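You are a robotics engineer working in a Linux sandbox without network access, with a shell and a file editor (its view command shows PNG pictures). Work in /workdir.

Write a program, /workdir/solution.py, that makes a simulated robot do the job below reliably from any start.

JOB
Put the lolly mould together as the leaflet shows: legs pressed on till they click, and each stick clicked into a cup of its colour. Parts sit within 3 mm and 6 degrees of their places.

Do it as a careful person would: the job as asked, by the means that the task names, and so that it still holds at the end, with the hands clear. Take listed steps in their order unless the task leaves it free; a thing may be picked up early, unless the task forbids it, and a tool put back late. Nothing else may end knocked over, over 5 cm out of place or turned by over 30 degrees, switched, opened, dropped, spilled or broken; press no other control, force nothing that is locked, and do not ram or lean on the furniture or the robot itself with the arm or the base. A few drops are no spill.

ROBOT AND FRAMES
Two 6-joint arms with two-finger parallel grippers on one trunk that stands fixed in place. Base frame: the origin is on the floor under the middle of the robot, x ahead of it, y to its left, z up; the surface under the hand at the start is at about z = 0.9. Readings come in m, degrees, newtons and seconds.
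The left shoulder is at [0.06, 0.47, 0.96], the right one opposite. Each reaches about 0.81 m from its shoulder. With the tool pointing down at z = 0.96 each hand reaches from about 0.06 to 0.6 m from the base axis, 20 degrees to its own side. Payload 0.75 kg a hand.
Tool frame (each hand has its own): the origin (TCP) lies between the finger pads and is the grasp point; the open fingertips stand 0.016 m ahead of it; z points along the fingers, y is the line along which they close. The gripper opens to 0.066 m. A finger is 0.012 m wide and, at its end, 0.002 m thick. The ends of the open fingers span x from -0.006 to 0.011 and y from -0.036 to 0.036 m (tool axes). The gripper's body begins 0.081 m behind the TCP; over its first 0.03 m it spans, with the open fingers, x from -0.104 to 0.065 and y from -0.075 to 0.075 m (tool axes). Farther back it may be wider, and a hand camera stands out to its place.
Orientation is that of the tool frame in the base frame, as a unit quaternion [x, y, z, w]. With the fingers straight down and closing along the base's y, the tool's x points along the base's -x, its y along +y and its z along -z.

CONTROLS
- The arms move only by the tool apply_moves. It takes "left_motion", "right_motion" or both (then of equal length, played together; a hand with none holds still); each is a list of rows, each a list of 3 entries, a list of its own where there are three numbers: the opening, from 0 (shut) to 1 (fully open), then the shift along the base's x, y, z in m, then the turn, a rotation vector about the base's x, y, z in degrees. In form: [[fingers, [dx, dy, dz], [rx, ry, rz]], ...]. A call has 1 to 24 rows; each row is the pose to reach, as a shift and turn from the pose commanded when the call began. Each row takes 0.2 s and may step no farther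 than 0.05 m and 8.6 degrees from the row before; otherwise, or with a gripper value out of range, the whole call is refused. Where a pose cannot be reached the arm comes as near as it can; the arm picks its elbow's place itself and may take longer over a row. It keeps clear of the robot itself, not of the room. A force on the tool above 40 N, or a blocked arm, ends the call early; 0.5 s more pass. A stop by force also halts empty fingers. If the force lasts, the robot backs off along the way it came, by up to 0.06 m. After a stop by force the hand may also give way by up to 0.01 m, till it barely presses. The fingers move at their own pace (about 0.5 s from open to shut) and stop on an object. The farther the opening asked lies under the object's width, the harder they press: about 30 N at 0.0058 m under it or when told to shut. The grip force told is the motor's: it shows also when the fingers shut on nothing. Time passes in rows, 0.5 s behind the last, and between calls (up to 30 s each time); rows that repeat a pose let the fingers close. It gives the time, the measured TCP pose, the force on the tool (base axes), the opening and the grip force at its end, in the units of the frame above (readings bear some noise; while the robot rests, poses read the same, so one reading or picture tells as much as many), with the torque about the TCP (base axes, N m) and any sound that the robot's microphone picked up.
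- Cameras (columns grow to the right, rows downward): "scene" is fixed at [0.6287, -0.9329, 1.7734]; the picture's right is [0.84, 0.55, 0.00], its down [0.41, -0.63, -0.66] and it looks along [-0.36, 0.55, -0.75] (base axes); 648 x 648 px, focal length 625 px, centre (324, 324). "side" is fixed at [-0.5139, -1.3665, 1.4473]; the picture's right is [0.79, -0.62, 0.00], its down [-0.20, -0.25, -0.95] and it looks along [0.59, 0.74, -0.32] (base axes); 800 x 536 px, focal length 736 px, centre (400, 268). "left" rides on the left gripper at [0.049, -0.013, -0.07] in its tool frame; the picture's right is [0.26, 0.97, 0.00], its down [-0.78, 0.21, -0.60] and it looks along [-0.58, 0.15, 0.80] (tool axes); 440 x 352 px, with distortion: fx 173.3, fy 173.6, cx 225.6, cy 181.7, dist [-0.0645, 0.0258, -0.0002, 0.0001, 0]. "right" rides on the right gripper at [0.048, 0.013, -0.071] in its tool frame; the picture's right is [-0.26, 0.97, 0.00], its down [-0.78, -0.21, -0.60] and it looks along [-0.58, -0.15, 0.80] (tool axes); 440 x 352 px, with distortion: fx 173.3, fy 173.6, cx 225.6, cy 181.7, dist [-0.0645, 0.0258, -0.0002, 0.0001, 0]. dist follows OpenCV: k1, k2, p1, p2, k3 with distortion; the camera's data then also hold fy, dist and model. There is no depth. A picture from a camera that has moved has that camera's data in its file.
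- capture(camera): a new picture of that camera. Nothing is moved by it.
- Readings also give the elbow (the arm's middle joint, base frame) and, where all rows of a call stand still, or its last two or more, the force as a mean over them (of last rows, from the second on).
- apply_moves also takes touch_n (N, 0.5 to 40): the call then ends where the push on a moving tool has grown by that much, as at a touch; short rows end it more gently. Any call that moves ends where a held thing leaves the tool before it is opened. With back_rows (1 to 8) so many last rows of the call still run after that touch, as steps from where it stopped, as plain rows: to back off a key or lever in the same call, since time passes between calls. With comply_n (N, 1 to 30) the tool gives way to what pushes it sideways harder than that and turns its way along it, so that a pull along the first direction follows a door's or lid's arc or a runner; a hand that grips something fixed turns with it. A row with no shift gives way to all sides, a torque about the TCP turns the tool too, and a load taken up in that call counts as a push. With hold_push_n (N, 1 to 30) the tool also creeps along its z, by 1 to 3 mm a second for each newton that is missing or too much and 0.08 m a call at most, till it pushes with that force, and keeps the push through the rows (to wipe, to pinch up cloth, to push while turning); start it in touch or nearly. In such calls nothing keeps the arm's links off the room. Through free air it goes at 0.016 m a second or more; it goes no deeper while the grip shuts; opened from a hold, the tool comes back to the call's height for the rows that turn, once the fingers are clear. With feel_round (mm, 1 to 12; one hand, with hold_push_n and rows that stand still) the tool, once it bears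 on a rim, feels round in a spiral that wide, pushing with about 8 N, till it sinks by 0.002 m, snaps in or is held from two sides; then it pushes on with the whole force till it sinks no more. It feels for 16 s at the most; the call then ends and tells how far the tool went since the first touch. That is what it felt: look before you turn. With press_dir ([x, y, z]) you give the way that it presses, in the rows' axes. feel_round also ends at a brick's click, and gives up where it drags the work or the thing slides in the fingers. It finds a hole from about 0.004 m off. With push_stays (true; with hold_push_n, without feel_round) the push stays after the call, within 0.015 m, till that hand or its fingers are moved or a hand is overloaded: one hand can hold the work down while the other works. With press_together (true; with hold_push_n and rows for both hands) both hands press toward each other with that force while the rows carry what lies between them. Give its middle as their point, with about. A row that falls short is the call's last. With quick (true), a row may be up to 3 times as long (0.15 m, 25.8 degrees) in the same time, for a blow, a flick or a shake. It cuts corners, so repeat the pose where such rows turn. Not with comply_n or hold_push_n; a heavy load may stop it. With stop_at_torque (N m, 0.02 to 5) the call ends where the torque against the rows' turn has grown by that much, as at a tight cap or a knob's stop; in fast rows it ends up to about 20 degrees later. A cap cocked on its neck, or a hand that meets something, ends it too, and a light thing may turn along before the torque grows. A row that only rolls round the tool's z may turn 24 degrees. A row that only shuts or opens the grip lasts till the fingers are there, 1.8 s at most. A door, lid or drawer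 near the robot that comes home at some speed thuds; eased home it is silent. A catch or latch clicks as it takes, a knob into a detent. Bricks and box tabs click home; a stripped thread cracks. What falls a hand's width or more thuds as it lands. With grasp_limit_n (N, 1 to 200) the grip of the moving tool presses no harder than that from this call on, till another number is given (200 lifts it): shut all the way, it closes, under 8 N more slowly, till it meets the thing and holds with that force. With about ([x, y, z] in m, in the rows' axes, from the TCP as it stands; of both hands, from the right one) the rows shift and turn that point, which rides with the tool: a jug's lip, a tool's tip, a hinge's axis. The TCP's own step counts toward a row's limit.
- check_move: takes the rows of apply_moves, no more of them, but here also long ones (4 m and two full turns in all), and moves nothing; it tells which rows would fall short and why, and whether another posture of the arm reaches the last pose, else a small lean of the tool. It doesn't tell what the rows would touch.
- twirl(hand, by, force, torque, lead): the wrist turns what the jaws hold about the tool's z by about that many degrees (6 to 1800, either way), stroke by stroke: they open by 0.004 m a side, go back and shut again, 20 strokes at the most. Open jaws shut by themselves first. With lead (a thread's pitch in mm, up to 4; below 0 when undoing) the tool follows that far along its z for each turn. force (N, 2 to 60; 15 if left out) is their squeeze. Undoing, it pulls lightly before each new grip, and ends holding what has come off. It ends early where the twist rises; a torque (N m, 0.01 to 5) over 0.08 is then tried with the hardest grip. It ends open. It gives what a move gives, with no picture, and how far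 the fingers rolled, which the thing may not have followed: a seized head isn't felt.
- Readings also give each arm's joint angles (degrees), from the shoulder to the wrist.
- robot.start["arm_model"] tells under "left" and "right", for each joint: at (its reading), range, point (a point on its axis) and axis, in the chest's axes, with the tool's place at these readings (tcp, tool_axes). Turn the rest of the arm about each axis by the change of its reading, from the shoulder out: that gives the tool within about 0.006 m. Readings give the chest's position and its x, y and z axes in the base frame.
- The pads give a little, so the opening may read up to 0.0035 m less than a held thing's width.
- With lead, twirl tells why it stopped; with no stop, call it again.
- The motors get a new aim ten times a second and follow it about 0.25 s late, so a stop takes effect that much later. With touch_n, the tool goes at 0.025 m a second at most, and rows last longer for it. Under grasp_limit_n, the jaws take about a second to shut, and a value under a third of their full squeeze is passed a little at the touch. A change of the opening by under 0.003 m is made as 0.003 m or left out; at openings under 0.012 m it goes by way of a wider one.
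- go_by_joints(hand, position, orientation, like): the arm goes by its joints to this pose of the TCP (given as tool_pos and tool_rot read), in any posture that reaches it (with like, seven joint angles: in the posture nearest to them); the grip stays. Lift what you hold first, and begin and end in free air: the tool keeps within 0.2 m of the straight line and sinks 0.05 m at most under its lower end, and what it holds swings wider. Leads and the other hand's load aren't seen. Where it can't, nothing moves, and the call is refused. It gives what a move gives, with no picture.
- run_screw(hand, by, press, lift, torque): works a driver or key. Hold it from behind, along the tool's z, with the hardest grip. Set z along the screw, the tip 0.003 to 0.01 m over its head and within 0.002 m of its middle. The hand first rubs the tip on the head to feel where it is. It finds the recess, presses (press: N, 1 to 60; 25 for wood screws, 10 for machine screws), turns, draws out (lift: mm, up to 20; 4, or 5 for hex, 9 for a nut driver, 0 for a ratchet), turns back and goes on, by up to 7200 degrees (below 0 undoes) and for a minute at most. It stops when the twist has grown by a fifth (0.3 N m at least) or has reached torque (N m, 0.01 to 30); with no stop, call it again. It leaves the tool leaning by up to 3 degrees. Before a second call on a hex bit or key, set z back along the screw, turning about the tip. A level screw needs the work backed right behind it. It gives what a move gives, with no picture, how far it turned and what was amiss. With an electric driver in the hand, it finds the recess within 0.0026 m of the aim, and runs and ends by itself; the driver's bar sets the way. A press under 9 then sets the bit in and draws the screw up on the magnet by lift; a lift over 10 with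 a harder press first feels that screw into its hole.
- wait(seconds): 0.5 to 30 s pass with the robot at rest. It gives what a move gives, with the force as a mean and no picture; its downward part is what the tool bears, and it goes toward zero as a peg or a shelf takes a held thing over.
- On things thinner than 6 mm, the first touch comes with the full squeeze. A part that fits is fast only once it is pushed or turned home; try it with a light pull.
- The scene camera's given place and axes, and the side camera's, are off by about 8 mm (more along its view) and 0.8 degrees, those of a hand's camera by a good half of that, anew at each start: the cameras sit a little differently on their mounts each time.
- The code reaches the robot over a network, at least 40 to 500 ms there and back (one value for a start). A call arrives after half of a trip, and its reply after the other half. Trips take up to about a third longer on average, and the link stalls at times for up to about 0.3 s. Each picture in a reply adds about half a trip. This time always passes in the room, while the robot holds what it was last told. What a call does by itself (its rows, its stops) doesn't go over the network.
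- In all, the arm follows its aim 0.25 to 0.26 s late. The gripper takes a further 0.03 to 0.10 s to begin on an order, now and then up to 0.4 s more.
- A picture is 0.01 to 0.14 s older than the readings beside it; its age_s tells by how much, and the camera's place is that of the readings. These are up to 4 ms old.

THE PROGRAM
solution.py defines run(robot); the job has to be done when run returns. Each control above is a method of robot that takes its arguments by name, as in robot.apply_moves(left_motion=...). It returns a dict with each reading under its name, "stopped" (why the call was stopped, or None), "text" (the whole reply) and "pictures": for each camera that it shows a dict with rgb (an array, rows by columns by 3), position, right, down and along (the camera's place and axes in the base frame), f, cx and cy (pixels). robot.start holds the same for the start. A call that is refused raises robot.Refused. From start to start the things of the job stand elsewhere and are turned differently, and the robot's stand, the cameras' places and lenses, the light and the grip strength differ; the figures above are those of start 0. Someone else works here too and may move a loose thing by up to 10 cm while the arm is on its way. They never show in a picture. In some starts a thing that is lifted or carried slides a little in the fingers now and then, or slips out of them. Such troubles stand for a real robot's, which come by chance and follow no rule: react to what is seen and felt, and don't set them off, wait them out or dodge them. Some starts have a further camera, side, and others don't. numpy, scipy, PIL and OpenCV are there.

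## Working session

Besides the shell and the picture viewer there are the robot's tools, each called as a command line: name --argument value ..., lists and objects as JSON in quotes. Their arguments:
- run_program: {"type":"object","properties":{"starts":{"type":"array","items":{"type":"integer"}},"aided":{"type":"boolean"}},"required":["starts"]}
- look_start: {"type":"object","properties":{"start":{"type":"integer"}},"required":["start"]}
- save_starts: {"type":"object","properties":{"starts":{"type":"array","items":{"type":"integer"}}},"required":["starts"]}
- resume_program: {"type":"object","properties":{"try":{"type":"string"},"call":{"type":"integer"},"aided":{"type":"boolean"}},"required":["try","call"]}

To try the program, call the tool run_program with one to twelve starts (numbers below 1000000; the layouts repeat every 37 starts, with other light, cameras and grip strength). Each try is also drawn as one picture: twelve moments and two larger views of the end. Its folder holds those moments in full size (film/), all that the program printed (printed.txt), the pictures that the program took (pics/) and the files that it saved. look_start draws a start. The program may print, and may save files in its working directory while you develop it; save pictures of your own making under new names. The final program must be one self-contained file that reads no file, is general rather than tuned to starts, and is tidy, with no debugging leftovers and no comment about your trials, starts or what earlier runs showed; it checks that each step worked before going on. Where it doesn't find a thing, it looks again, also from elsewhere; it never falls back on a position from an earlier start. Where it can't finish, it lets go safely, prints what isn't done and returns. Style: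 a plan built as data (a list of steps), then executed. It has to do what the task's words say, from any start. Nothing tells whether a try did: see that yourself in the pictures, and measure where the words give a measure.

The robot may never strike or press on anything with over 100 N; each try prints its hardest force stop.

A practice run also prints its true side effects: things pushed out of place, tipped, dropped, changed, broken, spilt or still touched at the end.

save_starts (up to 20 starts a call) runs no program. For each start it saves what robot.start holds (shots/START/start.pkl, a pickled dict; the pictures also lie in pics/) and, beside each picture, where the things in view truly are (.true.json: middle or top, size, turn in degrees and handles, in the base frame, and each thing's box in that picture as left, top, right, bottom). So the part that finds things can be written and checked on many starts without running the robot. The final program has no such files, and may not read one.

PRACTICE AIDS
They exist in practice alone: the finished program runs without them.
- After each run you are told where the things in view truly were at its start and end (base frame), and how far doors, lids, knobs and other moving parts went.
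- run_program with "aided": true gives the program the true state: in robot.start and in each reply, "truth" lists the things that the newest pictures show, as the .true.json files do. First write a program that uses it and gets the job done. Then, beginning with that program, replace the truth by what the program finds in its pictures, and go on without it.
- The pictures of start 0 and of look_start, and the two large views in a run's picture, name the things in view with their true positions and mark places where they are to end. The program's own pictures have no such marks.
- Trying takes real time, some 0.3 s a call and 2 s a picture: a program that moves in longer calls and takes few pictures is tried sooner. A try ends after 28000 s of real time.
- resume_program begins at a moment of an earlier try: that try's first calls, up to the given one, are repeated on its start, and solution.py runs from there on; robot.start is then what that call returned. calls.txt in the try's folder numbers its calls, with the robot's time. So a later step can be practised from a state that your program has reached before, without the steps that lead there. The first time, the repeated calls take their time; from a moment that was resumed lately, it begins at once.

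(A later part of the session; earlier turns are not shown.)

```bash
cd /workdir/dev; cat src/j_routes.py src/c_models.py
```

```text
# ---------------------------------------------------------------- grips and routes

SLACK = 7 * MM                          # between each open finger and the part
APPROACH = 45 * MM                      # the last, straight piece of the way to a grip
LIFT = 28 * MM                          # a part is lifted straight up by this much
OVERHEAD = 95 * MM                      # and by this much to pass over the others


class Grip:
    """A way to hold a part: the tool's pose in the part's frame, with its copies round a round part."""

    def __init__(self, kind, tool, width, cost=0.0, seats=True):
        self.spins = np.array([at(yaw=spin * DEG) for spin in range(0, 360, 360 if kind == "bar" else 15)])
        self.tool, self.tools, self.width, self.cost, self.seats = tool, self.spins @ tool, width, cost, seats
        self.span = min(width + 2 * SLACK, FULL_GAP)


def grips(kind, leans, width, height, x=0, heading=0, best=32, cost=0.0, seats=True):
    return [Grip(kind, at(x * MM, 0, height * MM) @ leaning(heading * DEG, lean * DEG) @ at(*-PINCH), width * MM,
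                 cost + min(((lean - best) / 18) ** 2, 4 + abs(lean) / 30), seats) for lean in leans]


UPRIGHT, SIDEWAYS = (10, 22, 32, 42, 50, 57), (-68, -58, 66, 74, 90, -90)
GRIPS = {
    "leg": grips("leg", UPRIGHT + SIDEWAYS, 18, 70),
    "cup": grips("cup", UPRIGHT + SIDEWAYS, 36, 73),
    "stick": (grips("stick", UPRIGHT, 15, 83) + grips("stick", SIDEWAYS[:4], 15, 83, cost=3)
              + grips("stick", (50, 60, 70, 85, 107, -107), 38.8, 53.8, best=60, seats=False)
              + grips("stick", (75, 90, 107, 125, -90, -107, -125), 6.4, 28, best=100, cost=1, seats=False)),
    # Across its middle, or by an end with one finger in the last hole.
    "bar": (grips("bar", (0, 15, 25, 35, 45), 48, 5, 0, 180, best=25) + grips("bar", (28, 34, 40), 48, 5, 44, 180, best=25, cost=3)
            + [grip for x, heading in product((-143.3, 143.3), (-90, 90))
               for grip in grips("bar", (-12, 0, 12, 24), 35.4, 8.5, x, heading, best=5, seats=False)]),
}
PASSED_ON = ("stick", "bar")            # the parts that have room for both hands

# Where a part may be set down on its way, in the kit's frame (mm).
STANDING_SPOTS = ([(115, 0, KIT_PLATE), (150, 0, KIT_PLATE), (186, 60, KIT_TOP), (186, 90, KIT_TOP), (175, -52, 0), (225, -45, 0)]
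                  + list(product((240, 280, 320, 360), (-25, 5, 45, 85, 125), (0,))))
LYING_SPOTS = [(135, 0, KIT_PLATE), (280, -15, 0), (330, -15, 0), (270, 60, 0)]
BAR_SPOTS = [(0, 0, KIT_BED), (50, 0, KIT_BED), (400, -40, 0)]


class Route:
    """The first leg of a part's way to its seat: which arm takes it and how, and where it then goes."""

    def __init__(self, cost=np.inf, arm=None, grip=None, spin=None, then=None, spot=None):
        self.cost, self.arm, self.grip, self.spin, self.then, self.spot = cost, arm, grip, spin, then, spot


def best_of(routes):
    return min(routes, key=lambda route: route.cost, default=Route())


class Planner:
    """Finds how a part can get to its seat: directly, from hand to hand, or by way of a free spot."""

    def __init__(self, world, part, support, seat, seating):
        self.world, self.part, self.support, self.seat, self.seating = world, part, support, seat, seating
        self.room = world.room(part, world.left.tool, world.right.tool)
        self.leeway = isinstance(part.parent, Tool)     # a grip that is already made is not given up lightly
        self.handover = lru_cache(maxsize=None)(self.handover)
        self.relays = lru_cache(maxsize=None)(self.relays)

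    @cached_property
    def seat_costs(self):
        costs = {grip: grip.cost + self.fitting(grip)[0] for grip in GRIPS[self.part.kind] if grip.seats}
        return {grip: cost for grip, cost in costs.items() if cost < np.inf}

    def vagueness(self, grip, spin):
        """How uncertain the seat's place will be, as the right hand's camera sees it just before the part goes in."""
        world, (height, _) = self.world, self.seating.halts[-1]
        place = raised(self.seat, height * MM) @ spin
        camera = SimpleNamespace(pose=place @ grip.tool @ world.right.camera.local)
        screens = [SimpleNamespace(**vars(body), pose=T) for body, T in ((self.part, place), (hand_with(grip.width), place @ grip.tool))]
        info = np.diag(spread(1, 4) ** -2)
        for body in {world.stand, self.support, self.support.parent or world.stand}:
            gains = Outline(world.right.lens, camera, body, screens + [world.stand, *world.seated]).gains() @ adjoint(pose(t=self.seat[:3, 3]))
            info = info + gains.T @ gains / 0.5 ** 2 / np.sqrt(max(1, len(gains) / 12))
        return np.sqrt(np.linalg.inv(info).diagonal()[3:5].sum())

    def fitting(self, grip):
        """As station, for the seat."""
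        def unseen(spin):
            return min(12, (self.vagueness(grip, spin) / (self.seating.vague * MM)) ** 2) if self.seating.vague else 0
        return self.station(self.world.right, grip, self.seat, self.seating.halts[0][0] * MM, extra=unseen)

    def station(self, arm, grip, place, rise=LIFT, limit=np.inf, extra=lambda spin: 0):
        """The cost of taking or leaving the part at a place with a grip, and the index of the grip's best copy."""
        tools = place @ grip.tools
        stages = np.array([raised(tools, 4 * MM), backed(tools, APPROACH), raised(tools, rise)])
        angles, margin = arm.chain.solve(stages)
        costs = strain(angles, margin + self.leeway * 5 * DEG).max(0) + 3 * (arm.chain.solve(raised(tools, OVERHEAD))[1] < 0)
        for setback in self.world.setbacks:
            costs = costs + 5 * (np.linalg.norm((tools - setback)[:, :3] * [1, 1, 1, 15], axis=(1, 2)) < 0.4)

        def crowded(i):
            cost = 0
            for k in range(3):
                cost = max(cost, crowding(self.room.arm_gap(arm, stages[k, i], grip.span, angles[k, i]), leeway=self.leeway * 5 * MM))
                if cost == np.inf:
                    return cost
            return cost + extra(grip.spins[i])
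        return cheapest(np.where(costs < limit, costs, np.inf), crowded, 24)

    def pick(self, arm, onward, place, then):
        """The best grip for an arm at a place, given what each grip costs from there on."""
        best = Route()
        for grip in sorted(onward, key=onward.get):
            cost, i = self.station(arm, grip, place, limit=best.cost - onward[grip])
            if cost + onward[grip] < best.cost:
                best = Route(cost + onward[grip], arm, grip, grip.spins[i], then)
        return best

    def handover(self, given):
        """For the left hand's grip: the cost, the part's pose in the air, and the right hand's grip with its spin."""
        world, part = self.world, self.part
        giver = Room([(hand_with(given.width + SLACK), given.tool)])
        takes = [(cost + crowding(giver.gap(hand_with(grip.span), spin @ grip.tool, False), 20 * MM), grip, spin)
                 for grip, cost in self.seat_costs.items() for spin in grip.spins]
        takes = sorted((take for take in takes if take[0] < np.inf), key=lambda take: take[0])[:16]
        if not takes:
            return np.inf, None, None, None
        tilts = [pose(rot([a * DEG, b * DEG, 0])) for a, b in ((0, 0), (20, 0), (-20, 0), (0, 20), (0, -20), (-40, 0), (-30, -25))]
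        options = list(product(world.kit.pose[0, 3] + np.array([0.03, 0.08]), (-0.07, 0, 0.07), (0.07, 0.11, 0.15),
                               tilts[:1] if part.kind == "bar" else tilts, range(0, 360, 15)))
        places = np.array([at(x, y, TABLE + z) @ tilt @ at(yaw=yaw * DEG) for x, y, z, tilt, yaw in options])
        left_angles, margin = world.left.chain.solve(np.array([places @ given.tool, backed(places @ given.tool, APPROACH)]))
        costs = strain(left_angles, margin).max(0) + 10 * (places[:, 2, 3] - TABLE) + 4 * (1 - places[:, 2, 2])
        order = np.argsort(costs)[:500]
        tools = places[order, None] @ np.array([spin @ grip.tool for _, grip, spin in takes])
        angles, margin = world.right.chain.solve(np.array([tools, backed(tools, APPROACH)]))
        costs = strain(angles, margin).max(0) + costs[order, None] + [cost for cost, _, _ in takes]
        which, costs = costs.argmin(1), costs.min(1)

        def crowded(i):
            place, j = places[order[i]], which[i]
            return crowding(min(self.room.gap(part, place), self.room.arm_gap(world.right, tools[i, j], FULL_GAP, angles[0, i, j]),
                                self.room.arm_gap(world.left, place @ given.tool, FULL_GAP, left_angles[0, order[i]])), 35 * MM)
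        cost, i = cheapest(costs, crowded, 80)
        return (np.inf, None, None, None) if i is None else (cost, places[order[i]], *takes[which[i]][1:])

    def onward(self, place):
        """The best route from a place that does without setting the part down."""
        route = self.pick(self.world.right, self.seat_costs, place, "seat")
        if route.cost > 4 and self.part.kind in PASSED_ON:
            reached = [grip for grip in GRIPS[self.part.kind]
                       if not grip.seats and self.station(self.world.left, grip, place)[0] < np.inf]
            costs = {grip: 4 + grip.cost + self.handover(grip)[0] for grip in reached}
            route = best_of([route, self.pick(self.world.left, costs, place, "hand over")])
        return route

    def spots(self, upright):
        """Free places to set the part down, each with a cost for the risk that it tips or rolls off."""
        kit, kind = self.world.kit.pose, self.part.kind
        if kind == "bar":
            spots = [(1.0, at(x * MM, y * MM, z * MM)) for x, y, z in BAR_SPOTS if upright]
        elif upright:
            spots = [(0.0, at(x * MM, KIT_ROWS[kind] * MM, KIT_SOCKET * MM)) for x in KIT_SLOTS[-2:] if kind == "cup"]
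            spots += [(1 + max(0, -y / 20), at(x * MM, y * MM, z * MM)) for x, y, z in STANDING_SPOTS if kind != "stick"]
        else:
            spots = [(1.0, at(x * MM, y * MM, z * MM, yaw * DEG) @ lying(kind)[0]) for x, y, z in LYING_SPOTS for yaw in range(0, 360, 45)]
        others = self.world.room(self.part, self.world.left.tool, self.world.right.tool, self.world.kit)
        wanted = (12 if kind == "bar" else 30) * MM
        spots = [(cost + crowding(others.gap(self.part, kit @ spot, False), wanted), kit @ spot) for cost, spot in spots]
        return sorted((spot for spot in spots if spot[0] < np.inf), key=lambda spot: spot[0])

    def relays(self, upright):
        """The free spots, each with the cost of going on from it."""
        return sorted(((cost + self.onward(spot).cost, spot) for cost, spot in self.spots(upright)), key=lambda spot: spot[0])

    def set_down(self, arm, grip_costs, spots):
        """The best grip and spot for an arm to leave the part."""
        best = Route()
        for cost, spot in spots:
            if cost + min(grip_costs.values()) < best.cost:
                route = self.pick(arm, {grip: cost + extra for grip, extra in grip_costs.items()}, spot, "set down")
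                if route.cost < best.cost:
                    best, route.spot = route, spot @ route.spin
        return best

    def from_rest(self):
        """The best route for the part from where it is."""
        place = self.part.pose
        best = self.onward(place)
        for upright, arm in product((True, False), self.world.arms):
            if best.cost > (7 if upright and self.part.kind != "bar" else 25) and self.spots(upright):
                picks = {grip: self.station(arm, grip, place) for grip in GRIPS[self.part.kind]}
                costs = {grip: 4 + grip.cost + cost for grip, (cost, _) in picks.items() if cost < np.inf}
                route = self.set_down(arm, costs, self.relays(upright)) if costs else Route()
                if route.cost < best.cost:
                    best, route.spin = route, route.grip.spins[picks[route.grip][1]]
        return best

    def from_hand(self, arm):
        """The best route for the part as an arm holds it."""
        grip, best = arm.hold, Route()
        if arm is self.world.right and grip.seats:
            cost, i = self.fitting(grip)
            best = best if i is None else Route(cost, arm, grip, grip.spins[i], "seat")
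        elif arm is self.world.left and self.part.kind in PASSED_ON:
            best = Route(self.handover(grip)[0], arm, grip, None, "hand over")
        for upright in (True, False):
            if best.cost == np.inf:
                best = self.set_down(arm, {grip: 0}, self.relays(upright))
        return best

# ---------------------------------------------------------------- the things (mm)
# Round parts have their origin at the middle of their lower end, the long ones at the middle of
# their underside with x along them. The kit's origin lies under the bar's bed, y away from the robot.

COLOURS = ("pink", "yellow", "teal")
CUP_HOLES = (-110, -66, -22, 22, 66, 110)
PEGS = (-146, 146)
KIT_SLOTS = (-150, -90, -30, 30, 90, 150)
KIT_ROWS = {"stick": 61, "cup": 121}
KIT_LEGS = ((-190.5, -3), (190.5, -3))
KIT_TOP, KIT_PLATE, KIT_SOCKET, KIT_BED = 21, 6, 4, 14
STAND_FLOOR, PEG_TOP, SHOULDER, BAR_TOP, COLLAR, CUP_TOP, PLUG, DISC = 3, 17, 82.5, 10, 63, 78, 46.3, 52.4

PROFILES = {
    "cup": [(0, 0), (7, 0), (10.1, 3.6), (14.7, 59.8), (17.8, 64.6), (18, CUP_TOP), (0, CUP_TOP)],
    "stick": [(0, 0), (2.8, 0), (3.3, 1.5), (3.4, PLUG), (13.1, PLUG), (14.1, PLUG + 2), (14.1, DISC), (19.4, DISC), (19.4, 55.2),
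              (7.1, 55.2), (7.5, 91.8), (5.3, 95), (0, 95)],
    "leg": [(0, 0), (12, 0), (12, 4.8), (9.2, 15.6), (9.1, SHOULDER), (5.1, SHOULDER), (5.1, 95.4), (3.9, 98), (0, 98)],
}


def part_shapes(kind, look=None, x=0, z=0):
    """A part at the origin, or at its place on the stand."""
    if kind != "bar":
        return [Lathe([(r, z + height) for r, height in PROFILES[kind]], (x, 0), look or "any")]
    bottom, top = (rectangle((-161, 161), (-24, 24), z + height) for height in (0, BAR_TOP))
    return ([Plate(bottom + top, CUP_HOLES, 15), Edge(top, "bright")]
            + [Edge(hole(along, 0, z + BAR_TOP, r), "bright") for row, r in ((CUP_HOLES, 16.5), (PEGS, 5.6)) for along in row])


def stand_shapes():
    rim = [box((-155, 155), (y, y + 2), (0, 12.5)) for y in (-42, 40)] + [box((x, x + 2), (-32, 32), (0, 12.5)) for x in (-164.5, 162.5)]
    pegs = [Lathe([(0, STAND_FLOOR), (4.7, STAND_FLOOR), (4.7, 14.6), (3.6, 15.8), (0, PEG_TOP)], (x, 0), "any") for x in PEGS]
    return rim + pegs + [box((-158, 158), (-36, 36), (0, STAND_FLOOR)), Edge(rounded(165, 42.5, 14, 12.9), "white")]


def kit_shapes():
    block, plate = rectangle((-210, 210), (31, 153), KIT_TOP), rectangle((-210, 210), (-31, 31), KIT_PLATE)
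    return ([box((-210, 210), (31, 153), (0, KIT_TOP)), box((-210, 210), (-31, 31), (0, KIT_PLATE)),
             Edge(block[1:] + block[:1], "grey", "far", False), Edge(plate[3:] + plate[:3], "grey", "far", False),
             Edge(block[:2], "bright", "near", False)]
            + [box((x - 4, x + 4), (-28, 28), (KIT_PLATE, KIT_BED)) for x in (-80, 80)]
            + [box((x - 4, x + 4), (y - 4, y + 4), (KIT_PLATE, PEG_TOP)) for x, y in KIT_LEGS]
            + [Edge(hole(x, KIT_ROWS[kind], KIT_TOP, r), "bright") for x in KIT_SLOTS for kind, r in (("cup", 13), ("stick", 3.5))])


def surrounding_shapes():
    """The leaflet's board, which leans back to the right of the kit, and the kitchenware behind; in the kit's frame."""
    return [Block([(x, y, z) for x in (630, 1070) for y, z in ((-15, 0), (200, 0), (125, 270), (160, 270))], 25),
            box((-200, 700), (275, 450), (0, 115))]


class Lines:
    """Straight pieces of outline (start, end, outward direction), as on the fingers."""
    look, points = "dark", Edge.points

    def __init__(self, pieces):
        self.pieces = np.array(pieces, float) * MM

    def outline(self, eye, step):
        rows = []
        for start, end, out in self.pieces:
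            count = max(3, int(np.linalg.norm(end - start) / step))
            s = (np.arange(count) + 0.5) / count
            rows.append(np.hstack([start + np.outer(s, end - start), np.tile(np.r_[unit(end - start), out], (count, 1))]))
        return np.vstack(rows)


# One finger, its y counted from the face that grips.
FINGER = dict(tip=(9, 0.07, 15.5), toe=(-0.9, -0.18, 14.9), tip_back=(9, 0.44, 15.5), knee=(20, 4, -39),
              knee_back=(19.8, 22.7, -37.2), heel=(-24.7, 6.16, -52.9))


def hand_shapes(gap):
    shapes = [box((-25, 25), (-79, 79), (-110, -78)), box((20, 69), (-33, 33), (-112, -66)),
              box((-108, -20), (-27, 27), (-142, -81)), box((-38, 38), (-41, 41), (-235, -108))]
    for side in (-1, 1):
        def placed(points):
            return [(x, side * (y + gap / MM / 2), z) for x, y, z in points]
        tip, toe, tip_back, knee, knee_back, heel = FINGER.values()
        shapes += [Block(placed([tip, toe, tip_back, (-1, 1.5, 15), knee, knee_back, heel, (-25, 24, -52)]), 6),
                   Block(placed([(x, y, z) for x, z in ((21, -38), (27, -44), (27, -54), (20, -81), (-27, -81), (-27, -52))
                                 for y in (4, 25)])),
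                   Lines([placed([tip_back, knee_back]) + [(1, side, 1)], placed([tip, toe]) + [(0, -side, 1)],
                          placed([toe, heel]) + [(-1, -side, 0)]])]
    return shapes
```

```bash
cd /workdir/dev; cat src/g_arm.py src/e_filter.py
```

```text
# ---------------------------------------------------------------- the arms

FULL_GAP = 66 * MM
LONGEST_ROW = 49 * MM, 8.4 * DEG
STIFFNESS = np.array([100.0, 265, 227, 50, 92, 15])     # N m per rad of each joint
PLAY = np.array([0.26, 0.15, 0.12, 0.12, 0.14, 0.26]) * DEG     # how far a joint trails its aim through friction
PLAY_PER_LOAD = np.array([0, 0.12, 0.12, 0, 0, 0]) * DEG        # and how much more for each N m that it bears
PINCH = np.array([3.5, 0, 8]) * MM                      # the point between the fingertips that meets a part's axis


class Tool(Body):
    """A gripper. It lies off its reading by errors of the joints, and by a rest that changes as it moves."""
    ERRORS = np.r_[np.full(6, 1.0 * DEG), np.full(3, 1.0 * DEG), spread(1.2, 3), np.full(3, 3 * MM)]
    REST = spread(0.5, 1.8)

    def __init__(self, estimate, chain, reading):
        super().__init__(estimate, "tool")
        self.chain, self.errors = chain, estimate.add(len(self.ERRORS))
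        estimate.reset(self.errors, np.diag(self.ERRORS ** 2))
        self.put(None, reading, self.REST)
        self.gains = self.gains_at(reading)

    def gains_at(self, reading):
        """Its motion, in its own axes, for each error: joint offsets, sag under weight, its mount, the arm's place."""
        twists = self.chain.twists(self.chain.solve(reading)[0])
        levers = (np.cross(twists[:3].T, carry(reading, [0, 0, -0.12])) + twists[3:].T)[:, 2]
        sag = (twists * levers)[:, [1, 2, 4]] / [0.5, 0.3, 0.08]
        to_own = adjoint(inverse(reading))
        return np.hstack([to_own @ twists, to_own @ sag, np.eye(6), to_own[:, 3:]])

    def moved_to(self, reading):
        step = inverse(self.anchor) @ reading
        way = np.linalg.norm(step[:3, 3]) / 0.25 + np.linalg.norm(rotvec(step)) / (60 * DEG)
        if way > 0.002:
            self.estimate.fade(self.block, np.exp(-way - 0.01), self.REST)
        self.anchor, self.gains = reading, self.gains_at(reading)

    @property
    def local(self):
        return nudge(self.anchor, self.gains @ self.estimate.mean[self.errors] + self.estimate.mean[self.block])

    def jacobian(self):
        J = super().jacobian()
        J[:, self.errors] = J[:, self.block] @ self.gains
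        return J

    def reading_for(self, T):
        """What the arm will read when the tool truly is at T."""
        reading = T
        for _ in range(2):
            error = self.gains_at(reading) @ self.estimate.mean[self.errors] + self.estimate.mean[self.block]
            reading = T @ inverse(nudge(np.eye(4), error))
        return reading


class Arm:
    """One arm with its gripper and camera. Poses are true ones unless they are called readings."""

    def __init__(self, robot, estimate, hand):
        start = robot.start
        self.robot, self.hand, self.side = robot, hand, 1 if hand == "left" else -1
        self.chain = Chain(start["arm_model"][hand], pose(np.array(start["chest axes"]).T, start["chest position"]))
        self.tool = Tool(estimate, self.chain, self.reading_in(start))
        self.camera = Body(estimate, "camera")
        picture = start["pictures"].get(hand) or robot.capture(camera=hand)["pictures"][hand]
        axes = Rotation.from_matrix(np.array([picture["right"], picture["down"], picture["along"]]).T).as_matrix()
        self.camera.put(self.tool, inverse(self.tool.anchor) @ pose(axes, picture["position"]), spread(0.35, 5))
        self.lens = View(picture)
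        self.backdrop = np.asarray(picture["rgb"])      # the brightest of its pictures, till the fingers are found in it
        self.lead, self.opening, self.gap, self.clicks = np.zeros(6), FULL_GAP, -1.0, 0
        self.held, self.hold = None, None
        self.take_in(start)

    def reading_in(self, reply):
        return pose(Rotation.from_quat(reply[self.hand + "_tool_rot"]).as_matrix(), reply[self.hand + "_tool_pos"])

    def take_in(self, reply):
        self.tool.moved_to(self.reading_in(reply))
        self.angles = self.chain.solve(self.tool.anchor)[0]
        self.force = np.array(reply[self.hand + "_wrist_force"])
        if abs(reply[self.hand + "_finger_gap"] - self.gap) > 0.3 * MM:
            self.gap = reply[self.hand + "_finger_gap"]
            self.tool.reshape(hand_shapes(self.gap))

    def capture(self):
        """A new picture. The first ones also tell where the camera sits, by the open fingers in them."""
        picture = self.robot.capture(camera=self.hand)["pictures"][self.hand]
        if self.backdrop is not None and self.gap > FULL_GAP - 1.5 * MM:
            self.backdrop = np.maximum(self.backdrop, picture["rgb"])
            if fit(View(dict(picture, rgb=self.backdrop)), self.camera, self.tool, [], 40):
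                self.backdrop = None
        return View(picture)

    def send(self, aims):
        """One call that takes the joints' aims through these angles, raised by what the arm sags."""
        poses = [self.chain.placed(aim + self.chain.load(aim) / STIFFNESS)[2] for aim in [self.angles + self.lead] + aims]
        start, *poses = accumulate(poses, lambda A, B: blend(A, B, 1 / max(1, stride(A, B, *LONGEST_ROW))))
        rows = [[float(np.clip(self.opening / FULL_GAP, 0, 1)), (T[:3, 3] - start[:3, 3]).tolist(),
                 (rotvec(T[:3, :3] @ start[:3, :3].T) / DEG).tolist()] for T in poses]
        try:
            reply = self.robot.apply_moves(**{self.hand + "_motion": rows})
        except self.robot.Refused as refusal:
            raise Failed(f"a move was refused: {refusal}")
        for arm in self.pair:
            before = arm.angles
            arm.take_in(reply)
            arm.lead = arm.lead + before - arm.angles
        self.clicks += any("heard" in line and ("snap" in line or "click" in line) for line in reply["text"].splitlines())
        self.lead = np.zeros(6) if reply["stopped"] else aims[-1] - self.angles
        if reply["stopped"]:
            raise Failed(f"the {self.hand} arm stopped: {reply['stopped']}")
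        if any(arm.held and arm.gap < 1.5 * MM for arm in self.pair):
            raise Failed("a part has slipped out of the fingers")

    def follow(self, path, free=True):
        """Goes through a list of joint angles. Each joint's aim leads it by the play that its friction makes."""
        path = [self.angles] + list(path)
        poses = [self.chain.placed(angles)[2] for angles in path]
        path = [angles for k in range(1, len(path))
                for angles in np.linspace(path[k - 1], path[k], 2 + int(stride(poses[k - 1], poses[k], 40 * MM, 6.5 * DEG)))[1:]]
        for first in range(0, len(path), 23):
            aims, last, lead = [], self.angles, self.lead
            for angles in path[first:first + 23]:
                play = PLAY + PLAY_PER_LOAD * np.abs(self.chain.load(angles))
                wanted = np.clip(0.7 * lead + 20 * (angles - last), -play, play)
                lead = lead + (wanted - lead) / max(1, np.abs(wanted - lead).max() / (1.2 * DEG))
                aims.append(angles + lead)
                last = angles
            self.send(aims + aims[-1:])
            if free:
                self.lead = np.clip(0.4 * lead + 0.6 * self.lead, -play, play)

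    def glide(self, *goals, pace=12 * MM, free=True):
        """Goes through poses in straight lines, by steps of pace. Not free: it may meet something."""
        readings = [self.tool.anchor]
        for goal in goals:
            start, end = readings[-1], self.tool.reading_for(goal)
            count = 1 + int(stride(start, end, pace, 4 * DEG))
            readings += [blend(start, end, (k + 1) / count) for k in range(count)]
        path, margin = self.chain.solve(np.array(readings[1:]))
        if margin.min() < -15 * DEG:
            raise Failed(f"a pose is out of the {self.hand} arm's reach")
        self.follow(path, free)

    def miss(self, goal):
        """How far the fingers and what they hold are from where they should be."""
        step = inverse(self.tool.pose) @ goal
        return np.linalg.norm(step[:3, 3]) + 0.05 * np.linalg.norm(rotvec(step))

    def settle(self, goal, tolerance):
        """Makes up for a miss, unless the hand rests on something."""
        for _ in range(2):
            if self.miss(goal) > tolerance and self.force[2] < 7:
                self.glide(goal)

    def grip(self, opening):
        """Opens or shuts the fingers and waits till they rest."""
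        self.opening = opening
        self.send([self.angles + self.lead] * 4)

    def press(self, newtons):
        """Pushes straight down, harder row by row."""
        force = -UP * newtons
        start, end = self.lead, self.chain.twists(self.angles).T @ np.r_[np.cross(self.tool.anchor[:3, 3], force), force] / STIFFNESS
        count = 2 + int(np.abs(end - start).max() / (1.5 * DEG))
        self.send([self.angles + start + (end - start) * min(1, (k + 1) / count) for k in range(count + 1)])

# ---------------------------------------------------------------- the filter

def spread(turn, shift):
    """Six standard deviations, from degrees and mm (one number or three each)."""
    return np.r_[np.broadcast_to(turn, 3) * DEG, np.broadcast_to(shift, 3) * MM]


class Estimate:
    """All unknown errors as one Gaussian."""

    def __init__(self):
        self.mean = np.zeros(0)
        self.cov = np.zeros((0, 0))

    def add(self, count):
        self.mean = np.r_[self.mean, np.zeros(count)]
        self.cov = np.pad(self.cov, (0, count))
        return slice(len(self.mean) - count, len(self.mean))

    def reset(self, block, cov):
        self.mean[block] = 0
        self.cov[block, :] = self.cov[:, block] = 0
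        self.cov[block, block] = cov

    def fade(self, block, kept, sigma):
        """Keeps a share of what is known about a block; the rest is drawn anew."""
        self.mean[block] *= kept
        self.cov[block, :] *= kept
        self.cov[:, block] *= kept
        self.cov[block, block] += (1 - kept ** 2) * np.diag(sigma ** 2)

    def measure(self, gains, surprise, sigma):
        """Takes in one measured value, given by how much it exceeds what was expected."""
        reach = self.cov @ gains
        share = reach / (gains @ reach + sigma ** 2)
        self.mean, self.cov = self.mean + share * surprise, self.cov - np.outer(share, reach)

    def saved(self):
        return self.mean.copy(), self.cov.copy()

    def restore(self, saved):
        self.mean, self.cov = saved[0].copy(), saved[1].copy()


class Body:
    """A rigid thing whose pose is estimated relative to a parent (None: the base frame)."""

    def __init__(self, estimate, kind, shapes=(), colour=None):
        self.estimate, self.kind, self.colour = estimate, kind, colour
        self.block = estimate.add(6)
        self.parent, self.anchor, self.known = None, np.eye(4), False
        self.reshape(shapes)

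    def reshape(self, shapes):
        self.shapes = list(shapes)
        self.drawn = [shape for shape in shapes if shape.look]
        self.solids = [shape for shape in shapes if len(shape.points)]
        self.points = np.vstack([shape.points for shape in self.solids] or [np.zeros((1, 3))])
        self.middle = (self.points.min(0) + self.points.max(0)) / 2
        self.radius = np.linalg.norm(self.points - self.middle, axis=1).max()

    def __str__(self):
        return f"{self.colour} {self.kind}" if self.colour else self.kind

    def put(self, parent, local, sigma, pivot=None):
        """Sets the pose anew; sigma is given in the parent's axes, with the turns about pivot."""
        self.parent, self.anchor, self.known = parent, local, True
        self.estimate.reset(self.block, self.covariance(local, sigma, pivot))

    def loosen(self, sigma, pivot=None):
        """Allows for an unknown motion; sigma is given as for put."""
        self.estimate.cov[self.block, self.block] += self.covariance(self.local, sigma, pivot)

    @staticmethod
    def covariance(local, sigma, pivot):
        to_own = adjoint(inverse(local) @ pose(t=local[:3, 3] if pivot is None else pivot))
        return to_own @ np.diag(sigma ** 2) @ to_own.T

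    @property
    def local(self):
        return nudge(self.anchor, self.estimate.mean[self.block])

    @property
    def pose(self):
        return self.local if self.parent is None else self.parent.pose @ self.local

    def off(self, place):
        """How far its lower end (the bar: its worse end) lies beside and above a place, and how much it tilts."""
        ends = np.array([[x * MM, 0, 0] for x in (PEGS if self.kind == "bar" else [0])])
        T = self.pose
        gaps = carry(T, ends) - carry(place, ends)
        return np.linalg.norm(gaps[:, :2], axis=1).max(), gaps[:, 2].max(), angle_between(T[:3, 2], place[:3, 2])

    def jacobian(self):
        """How the body moves with the filter's unknowns."""
        J = np.zeros((6, len(self.estimate.mean))) if self.parent is None else self.parent.jacobian()
        J[:, self.block] += adjoint(self.pose)
        return J


# Edges are not looked for this close (mm) to something in front of them.
HALO = {"tool": 1.5, "kit": -0.3, "stand": -0.3, "bar": 0.0}


def in_sight(view, camera, body, points, screens):
    """The indices of those points of a body that lie in the picture and behind none of the screens."""
    body_pose = body.pose
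    to_camera = inverse(camera.pose) @ body_pose
    eye, seen = inverse(to_camera)[:3, 3], carry(to_camera, points)
    index = np.flatnonzero((seen[:, 2] > 0.015) & view.contains(view.project(seen)))
    for other in screens:
        to_other = inverse(other.pose) @ body_pose
        other_eye, behind = carry(to_other, eye), carry(to_other, points[index])
        passing = np.linalg.norm(np.cross(unit(behind - other_eye), other.middle - other_eye), axis=1) < other.radius + 2 * MM
        if passing.any():
            grow = -0.3 * MM if other is body else HALO.get(other.kind, 0.8) * MM
            index = index[~np.any([shape.hides(other_eye, behind, grow) for shape in other.solids], 0)]
    return index


class Outline:
    """The visible edge points of a body in a view, as predicted now."""

    def __init__(self, view, camera, body, others, spacing=3.0):
        camera_pose, body_pose = camera.pose, body.pose
        eye = carry(inverse(body_pose), camera_pose[:3, 3])
        step = max(np.linalg.norm(eye), 0.09) * spacing / view.focal[0]
        found = [(shape.outline(eye, step), shape.look) for shape in body.drawn]
        rows = np.vstack([rows for rows, _ in found])
        looks = np.concatenate([[look] * len(rows) for rows, look in found if len(rows)] or [[]])
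        index = in_sight(view, camera, body, rows[:, :3], [body] * (body.kind != "tool") + [o for o in others if o is not body])
        rows, self.looks, self.count = rows[index], looks[index], len(index)
        self.to_camera = inverse(camera_pose)
        self.points = carry(body_pose, rows[:, :3])
        seen = carry(self.to_camera, self.points)
        self.pixels = view.project(seen)
        # Pixels per metre that a point moves along the base frame's axes.
        self.rates = np.stack([view.project(seen + axis * 1e-5) - self.pixels for axis in camera_pose[:3, :3]], -1) / 1e-5
        along = np.einsum("nij,nj->ni", self.rates, rows[:, 3:6] @ body_pose[:3, :3].T)
        across = np.cross(rows[:, 3:6], rows[:, :3] - eye)
        across *= np.sign((across * rows[:, 6:]).sum(1))[:, None]
        normals = unit(along[:, ::-1] * [1, -1])
        outward = np.einsum("nij,nj->ni", self.rates, across @ body_pose[:3, :3].T)
        self.normals = normals * np.sign((normals * outward).sum(1))[:, None]

    def gains(self):
        """Pixels that each point moves along its normal, for a small motion of the body."""
        g = np.einsum("ni,nij->nj", self.normals, self.rates)
        return np.hstack([np.cross(self.points, g), g])


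# The share of its outline that has to be found for a body to count as seen.
NEEDED = {"tool": 0.9, "bar": 0.72, "stand": 0.65, "kit": 0.65, "leg": 0.55, "cup": 0.65, "stick": 0.65}
# The number of edge points that it takes to find it anew.
MIN_HITS = {"bar": 90, "stand": 55, "leg": 20, "cup": 22, "stick": 22}


class Fit:
    """What came of laying a body's outline on a picture."""

    def __init__(self, body, count, hits=0, misses=0, surprise=0.0):
        self.count, self.hits, self.surprise = count, hits, surprise
        self.score = hits / max(hits + misses, 1)
        self.merit = hits - 2 * misses - surprise ** 2 / 2
        self.good = hits >= 12 and self.score > NEEDED[body.kind] and surprise < 6

    def __bool__(self):
        return bool(self.good)


def coarse_motion(view, outline, cov, limit):
    """Searches an outline's likely motions, up to limit pixels, on a grid; gives the one that suits the picture best."""
    some = slice(None, None, max(1, outline.count // 90))
    points, rates = outline.points[some], outline.rates[some]
    moves = np.concatenate([np.cross(points[:, None], rates), rates], -1).reshape(-1, 6)
    values, vectors = np.linalg.eigh(cov)
    root = vectors * np.sqrt(values.clip(0))
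    _, sizes, modes = np.linalg.svd(moves @ root / np.sqrt(len(points)), full_matrices=False)
    if sizes[0] < 1.0:
        return np.zeros(6)
    spans = np.minimum(3 * sizes, limit)
    cell = 2.0
    while np.prod(2 * np.floor(spans / cell) + 1) > 60000:
        cell *= 1.15
    axes = [np.arange(-np.floor(span / cell), np.floor(span / cell) + 1) * cell for span in spans]
    grid = np.stack(np.meshgrid(*axes), -1).reshape(-1, 6)
    grid = grid[((grid / np.maximum(spans, 1e-9)) ** 2).sum(1) < 1.2] / np.maximum(sizes, 1e-9)
    motions = grid @ modes @ root.T
    pixels = np.float32(outline.pixels[some]) + (np.float32(motions) @ np.float32(moves.T)).reshape(len(grid), -1, 2)
    look = outline.normals[some], outline.looks[some], 1.2 if cell < 3 else 2.0
    unlikely = 0.006 * (grid ** 2).sum(1)
    best = np.argsort(unlikely - view.agreement(pixels, *look))[:1500]
    motions = motions[best]
    moved = points + np.cross(motions[:, None, :3], points) + motions[:, None, 3:]
    return motions[(view.agreement(view.project(carry(outline.to_camera, moved)), *look) - unlikely[best]).argmax()]


def fit(view, camera, body, others, limit=30):
    """Lays the body's outline on the picture; where it suits, the estimate takes it in."""
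    estimate = body.estimate
    outline = Outline(view, camera, body, others)
    if outline.count < 12:
        return Fit(body, outline.count)
    before = estimate.mean.copy()
    link = body.jacobian() - camera.jacobian()
    reach = estimate.cov @ link.T
    cov = link @ reach
    estimate.mean = before + reach @ np.linalg.pinv(cov, 1e-10) @ coarse_motion(view, outline, cov, limit)
    for search, tolerance in ((4, 2.5), (3, 1.5), (2.5, 1.0), (2, 0.7), (2, 0.7)):
        outline = Outline(view, camera, body, others)
        if outline.count < 10:
            estimate.mean = before
            return Fit(body, outline.count)
        offsets, clear, amid = view.find_edges(outline.pixels, outline.normals, outline.looks, search)
        # The last column lets all edges lie a little outward or inward, as blur and glare make them.
        gains = np.hstack([outline.gains(), np.ones((outline.count, 1))])
        link = body.jacobian() - camera.jacobian()
        reach = estimate.cov @ link.T
        cov = link @ reach
        moved = link @ (estimate.mean - before)
        left = offsets
        for _ in range(4):
            weights = clear / (1 + (left / tolerance) ** 2) ** 2
            weights = weights / 0.4 ** 2 / np.sqrt(max(1, weights.sum() / 12))
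            info = gains.T @ (gains * weights[:, None]) + np.diag([0] * 6 + [1 / 0.3 ** 2])
            pull = gains.T @ (weights * offsets)
            info6 = info[:6, :6] - np.outer(info[:6, 6], info[:6, 6]) / info[6, 6]
            force = np.linalg.solve(np.eye(6) + info6 @ cov, pull[:6] - info[:6, 6] * pull[6] / info[6, 6] + info6 @ moved)
            step = cov @ force - moved
            left = offsets - gains @ np.r_[step, (pull[6] - info[6, :6] @ step) / info[6, 6]]
        estimate.mean = before + reach @ force
    hits = (clear > 0.25) & (np.abs(left) < 1.0)
    hits &= not body.colour or view.shows(body.colour, outline.pixels - 1.5 * outline.normals) > 0.3
    result = Fit(body, outline.count, int(hits.sum()), int((~hits & ~amid).sum()), float(np.sqrt(max(force @ cov @ force, 0))))
    if result:
        estimate.cov = estimate.cov - reach @ np.linalg.solve(np.eye(6) + info6 @ cov, info6) @ reach.T
        estimate.cov = (estimate.cov + estimate.cov.T) / 2
    else:
        estimate.mean = before
    return result
```

```bash
cd /workdir/dev; cat t_stick2.py; cat t_stick.py | head -70; cat src/h_room.py
```

```text
"replays the filter from each stick's 'seat' mark to its first push"
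from show import *
from show import _restore
import lib, copy
RUNS='009_start51 009_start60 009_start66 009_start73 010_start50 010_start59 010_start70'.split()
def collect(runs,out):
    cases=[]
    for run in runs:
        L=load(run); job=Job(Fake(L[0]['reply'])); W=job.world
        for i,e in enumerate(L):
            if e['kind']=='state' and e['tag']=='seat':
                st=dict(e['state'],steps=[]); _restore(job,st); p=W.right.held
                if not p or p.kind!='stick': continue
                seq=[]
                for f in L[i+1:]:
                    if f['kind']=='state':
                        if f['tag'] in('pushed','fetch'): break
                    else: seq.append(f)
                if f['tag']=='pushed': cases.append(dict(run=run,start=L[0]['reply'],state=st,seq=seq,after=f['state']))
    pickle.dump(cases,open(out,'wb')); print(len(cases))
class Replay(Fake):
    def capture(s,camera): return s.next
def replay(c,setup=None,look=None):
    R=Replay(c['start']); job=Job(R); W=job.world; _restore(job,c['state']); p=W.right.held
    for x in PEGS: W.stand.reshape(W.stand.shapes+part_shapes('leg','pale',x,STAND_FLOOR))
    for q in W.parts:
        if q.kind=='leg': q.known=False
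    W.seated={q for q in W.seated if q.kind!='leg'}
    if setup: setup(W)
    p.loosen(spread([0.3, 2, 0.3], [1.5, 0.2, 1.5]), PINCH); res=None; cup=None
    for e in c['seq']:
        if e['kind']=='capture':
            if e['kw']['camera']!='right': continue
            cup=min((q for q in W.seated if q.kind=='cup'),key=lambda q:np.linalg.norm((q.pose-p.pose)[:2,3])); R.next=e['reply']
            view=look(W,cup) if look else W.look(W.right,cup)
            if 'truth' in e['reply']:
                T=e['reply']['truth']; mid=carry(p.pose,[0,0,.0475]); cm=carry(cup.pose,[0,0,.039])
                ts=min((t for t in T if t['name']=='lolly stick'),key=lambda t:np.linalg.norm(t['centre']-mid)); tc=min((t for t in T if t['name']=='lolly cup'),key=lambda t:np.linalg.norm(t['centre']-cm))
                err=((mid-cm)-(np.array(ts['centre'])-tc['centre']))/MM; h=unit(W.right.tool.pose[:3,2]*[1,1,0])
                res=(err@h,err@np.cross(UP,h),err[2])
        else:
            for a in W.arms: a.take_in(e['reply'])
    return res,W,view,cup
def evaluate(name,setup=None,look=None,show=False):
    cases=pickle.load(open('/tmp/sticks.pkl','rb')); E=np.array([replay(c,setup,look)[0] for c in cases])
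    print('%-28s mean %s sd %s max|fwd| %.1f'%(name,E.mean(0).round(2),E.std(0).round(2),np.abs(E[:,0]).max()),flush=True)
    if show: print(' '.join('%.1f'%e for e in E[:,0]))
    return E
def shaped(kind,f):
    def setup(W):
        for q in W.parts:
            if q.kind==kind: q.reshape([Lathe([f(r,z) for r,z in PROFILES[kind]],look=q.colour)])
    return setup
if __name__=='__main__':
    if not os.path.exists('/tmp/sticks.pkl'): collect(RUNS,'/tmp/sticks.pkl')
    evaluate('base',show=True)
    evaluate('disc 19.0',shaped('stick',lambda r,z:(19.0 if r==19.4 else r,z)),show=True)
    evaluate('cup 18.5',shaped('cup',lambda r,z:(r+.5 if r>17 else r,z)),show=True)
    evaluate('no cup',look=lambda W,cup:W.look(W.right),show=True)
    evaluate('all seated',look=lambda W,cup:W.look(W.right,*[q for q in W.seated if q.kind!='bar']),show=True)
from show import *
from show import _restore
def rows(run):
    L=load(run); job=Job(Fake(L[0]['reply'])); W=job.world; last=None; out=[]
    for e in L:
        if e['kind']=='capture': last=e
        if e['kind']!='state' or e['tag']!='watch right' or 'truth' not in last['reply']: continue
        st=e['state']; st=dict(st,steps=[]); _restore(job,st); p=W.right.held
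        if not p or p.kind!='stick': continue
        cups=[c for c in W.seated if c.kind=='cup' and np.linalg.norm((c.pose-p.pose)[:2,3])<.012]
        if not cups: continue
        c=cups[0]; T=last['reply']['truth']; mid=carry(p.pose,[0,0,.0475]); cm=carry(c.pose,[0,0,.039])
        ts=min((t for t in T if t['name']=='lolly stick'),key=lambda t:np.linalg.norm(t['centre']-mid)); tc=min((t for t in T if t['name']=='lolly cup'),key=lambda t:np.linalg.norm(t['centre']-cm))
        err=((mid-cm)-(np.array(ts['centre'])-tc['centre']))/MM; h=unit(W.right.tool.pose[:3,2]*[1,1,0]); side=np.cross(UP,h)
        lean=np.degrees(np.arccos(-W.right.tool.pose[2,2]))
        out.append((run,last['n'],p.colour,round(lean),round(np.degrees(np.arctan2(h[1],h[0]))),round((ts['centre'][2]-1.006)/MM),err@h,err@side,err[2],ts['tilt'],round(np.degrees(np.arccos(min(1,p.pose[2,2]))))))
    return out
if __name__=='__main__':
    for run in sys.argv[1:]:
        for r in rows(run):
            if r[5]<30: print('%s %3d %-6s lean %2d head %4d up %2d  err fwd %5.1f side %5.1f z %5.1f tilt true %d est %d'%r)


# ---------------------------------------------------------------- keeping clear

def backed(T, distance):
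    """The tool pose T, drawn back along its fingers."""
    return T @ at(z=-distance)


def raised(T, height):
    return at(z=height) @ T


@lru_cache(maxsize=None)
def hand_at(millimetres):
    return Body(Estimate(), "tool", hand_shapes(millimetres * MM))


def hand_with(opening):
    return hand_at(int(round(opening / MM)))


class Room:
    """What is in an arm's way: the counter and some bodies, each with its pose."""

    def __init__(self, placed):
        self.points = np.vstack([carry(T, body.points) for body, T in placed])
        blocks = [shape.planes @ inverse(T) for body, T in placed for shape in body.solids if isinstance(shape, Block)]
        self.planes = np.vstack(blocks)
        self.starts = np.cumsum([0] + [len(planes) for planes in blocks[:-1]])

    def from_blocks(self, points):
        return np.maximum.reduceat(points @ self.planes[:, :3].T + self.planes[:, 3], self.starts, axis=1).min()

    def gap(self, body, T, counter=True):
        """The distance of a body at pose T from the rest."""
        points = carry(T, body.points)
        gap = min(self.from_blocks(points), points[:, 2].min() - TABLE + 3 * MM if counter else 1.0)
        others = carry(inverse(T), self.points)
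        others = others[((others - body.middle) ** 2).sum(1) < (body.radius + 0.05) ** 2]
        return min([gap] + [shape.distance(others).min() for shape in body.solids if len(others)])

    def arm_gap(self, arm, T, opening, angles, held=None):
        forearm = np.linspace(*arm.chain.placed(angles)[0][[2, 4]], 8)
        gap = min(self.gap(hand_with(opening), T), self.from_blocks(forearm) - 40 * MM)
        return min(gap, self.gap(held, T @ held.local)) if held else gap


def strain(angles, margin):
    """How awkward postures are; infinite where they cannot be taken."""
    cost = (np.maximum(0, 15 - margin / DEG) / 8) ** 2 + (angles[..., 3] / (60 * DEG)) ** 2 + (angles[..., 5] / (130 * DEG)) ** 2
    return np.where(margin > 2 * DEG, cost, np.inf)


def crowding(gap, wanted=12 * MM, leeway=0):
    return (3 * max(0, 1 - gap / wanted)) ** 2 if gap + leeway > 0.25 * wanted else np.inf


def cheapest(costs, extra, tries=12):
    """The least total of costs[i] + extra(i) and its index; extra is slow and never negative."""
    best = (np.inf, None)
    for i in np.argsort(costs)[:tries]:
        if costs[i] >= best[0]:
            break
        best = min(best, (costs[i] + extra(i), i), key=lambda pair: pair[0])
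    return best


def within_reach(arm, T):
    """T, drawn toward the shoulder as far as it takes to reach it."""
    for _ in range(15):
        if arm.chain.solve(T)[1] > 0:
            break
        T = shifted(T, 10 * MM * unit((arm.chain.shoulder - T[:3, 3]) * [1, 1, 0]))
    return T


# Ways to leave a pose and to arrive at one: how far the tool is raised, and drawn back along its fingers.
DETOURS = [(0, 0), (0.025, 0), (0.05, 0), (0.01, 0.06), (0.08, 0), (0.12, 0), (0.04, 0.12), (0.18, 0), (0.12, 0.15)]


def free_path(arm, room, goal):
    """Joint angles, row by row, that take the arm to a pose clear of everything, slowly where it is tight; or None."""
    start, opening = arm.tool.pose, max(arm.gap, arm.opening)

    def gap_at(angles):
        T = arm.chain.placed(angles)[2]
        return room.arm_gap(arm, T, opening, angles, arm.held), T
    ends = [gap_at(arm.chain.solve(T)[0]) for T in (start, goal)]
    for detours in sorted(product(DETOURS, repeat=2), key=np.sum):
        vias = [start] + [within_reach(arm, raised(backed(T, back), rise))
                          for T, (rise, back) in zip((start, goal), detours) if rise] + [goal]
        course = CourseOf(arm.chain.solve(np.array(vias))[0])
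        marks, s = [], 0.0
        gap, T = ends[0]
        while s < len(vias) - 1:
            ahead = inverse(T) @ arm.chain.placed(course(s + 0.01))[2]
            rate = max(np.linalg.norm(ahead[:3, 3]) / np.clip(5 * MM + 0.6 * gap, 8 * MM, 32 * MM),
                       np.linalg.norm(rotvec(ahead)) / (5.5 * DEG), 0.005)
            s = min(s + 0.01 / rate, np.floor(s) + 1)
            gap, T = gap_at(course(s))
            if gap < min([22 * MM] + [min(0.7 * end, end - 2 * MM) + 0.25 * np.linalg.norm((T - E)[:2, 3]) for end, E in ends]):
                break
            marks.append(s)
        else:
            readings = [arm.tool.anchor] + [arm.tool.reading_for(T) for T in vias[1:]]
            return list(map(CourseOf(arm.chain.solve(np.array(readings))[0]), marks))
    return None


class CourseOf:
    """Joint angles along straight pieces between postures; piece k runs from k to k + 1."""

    def __init__(self, postures):
        self.postures = postures

    def __call__(self, s):
        k = min(int(s), len(self.postures) - 2)
        return self.postures[k] + (s - k) * (self.postures[k + 1] - self.postures[k])
```

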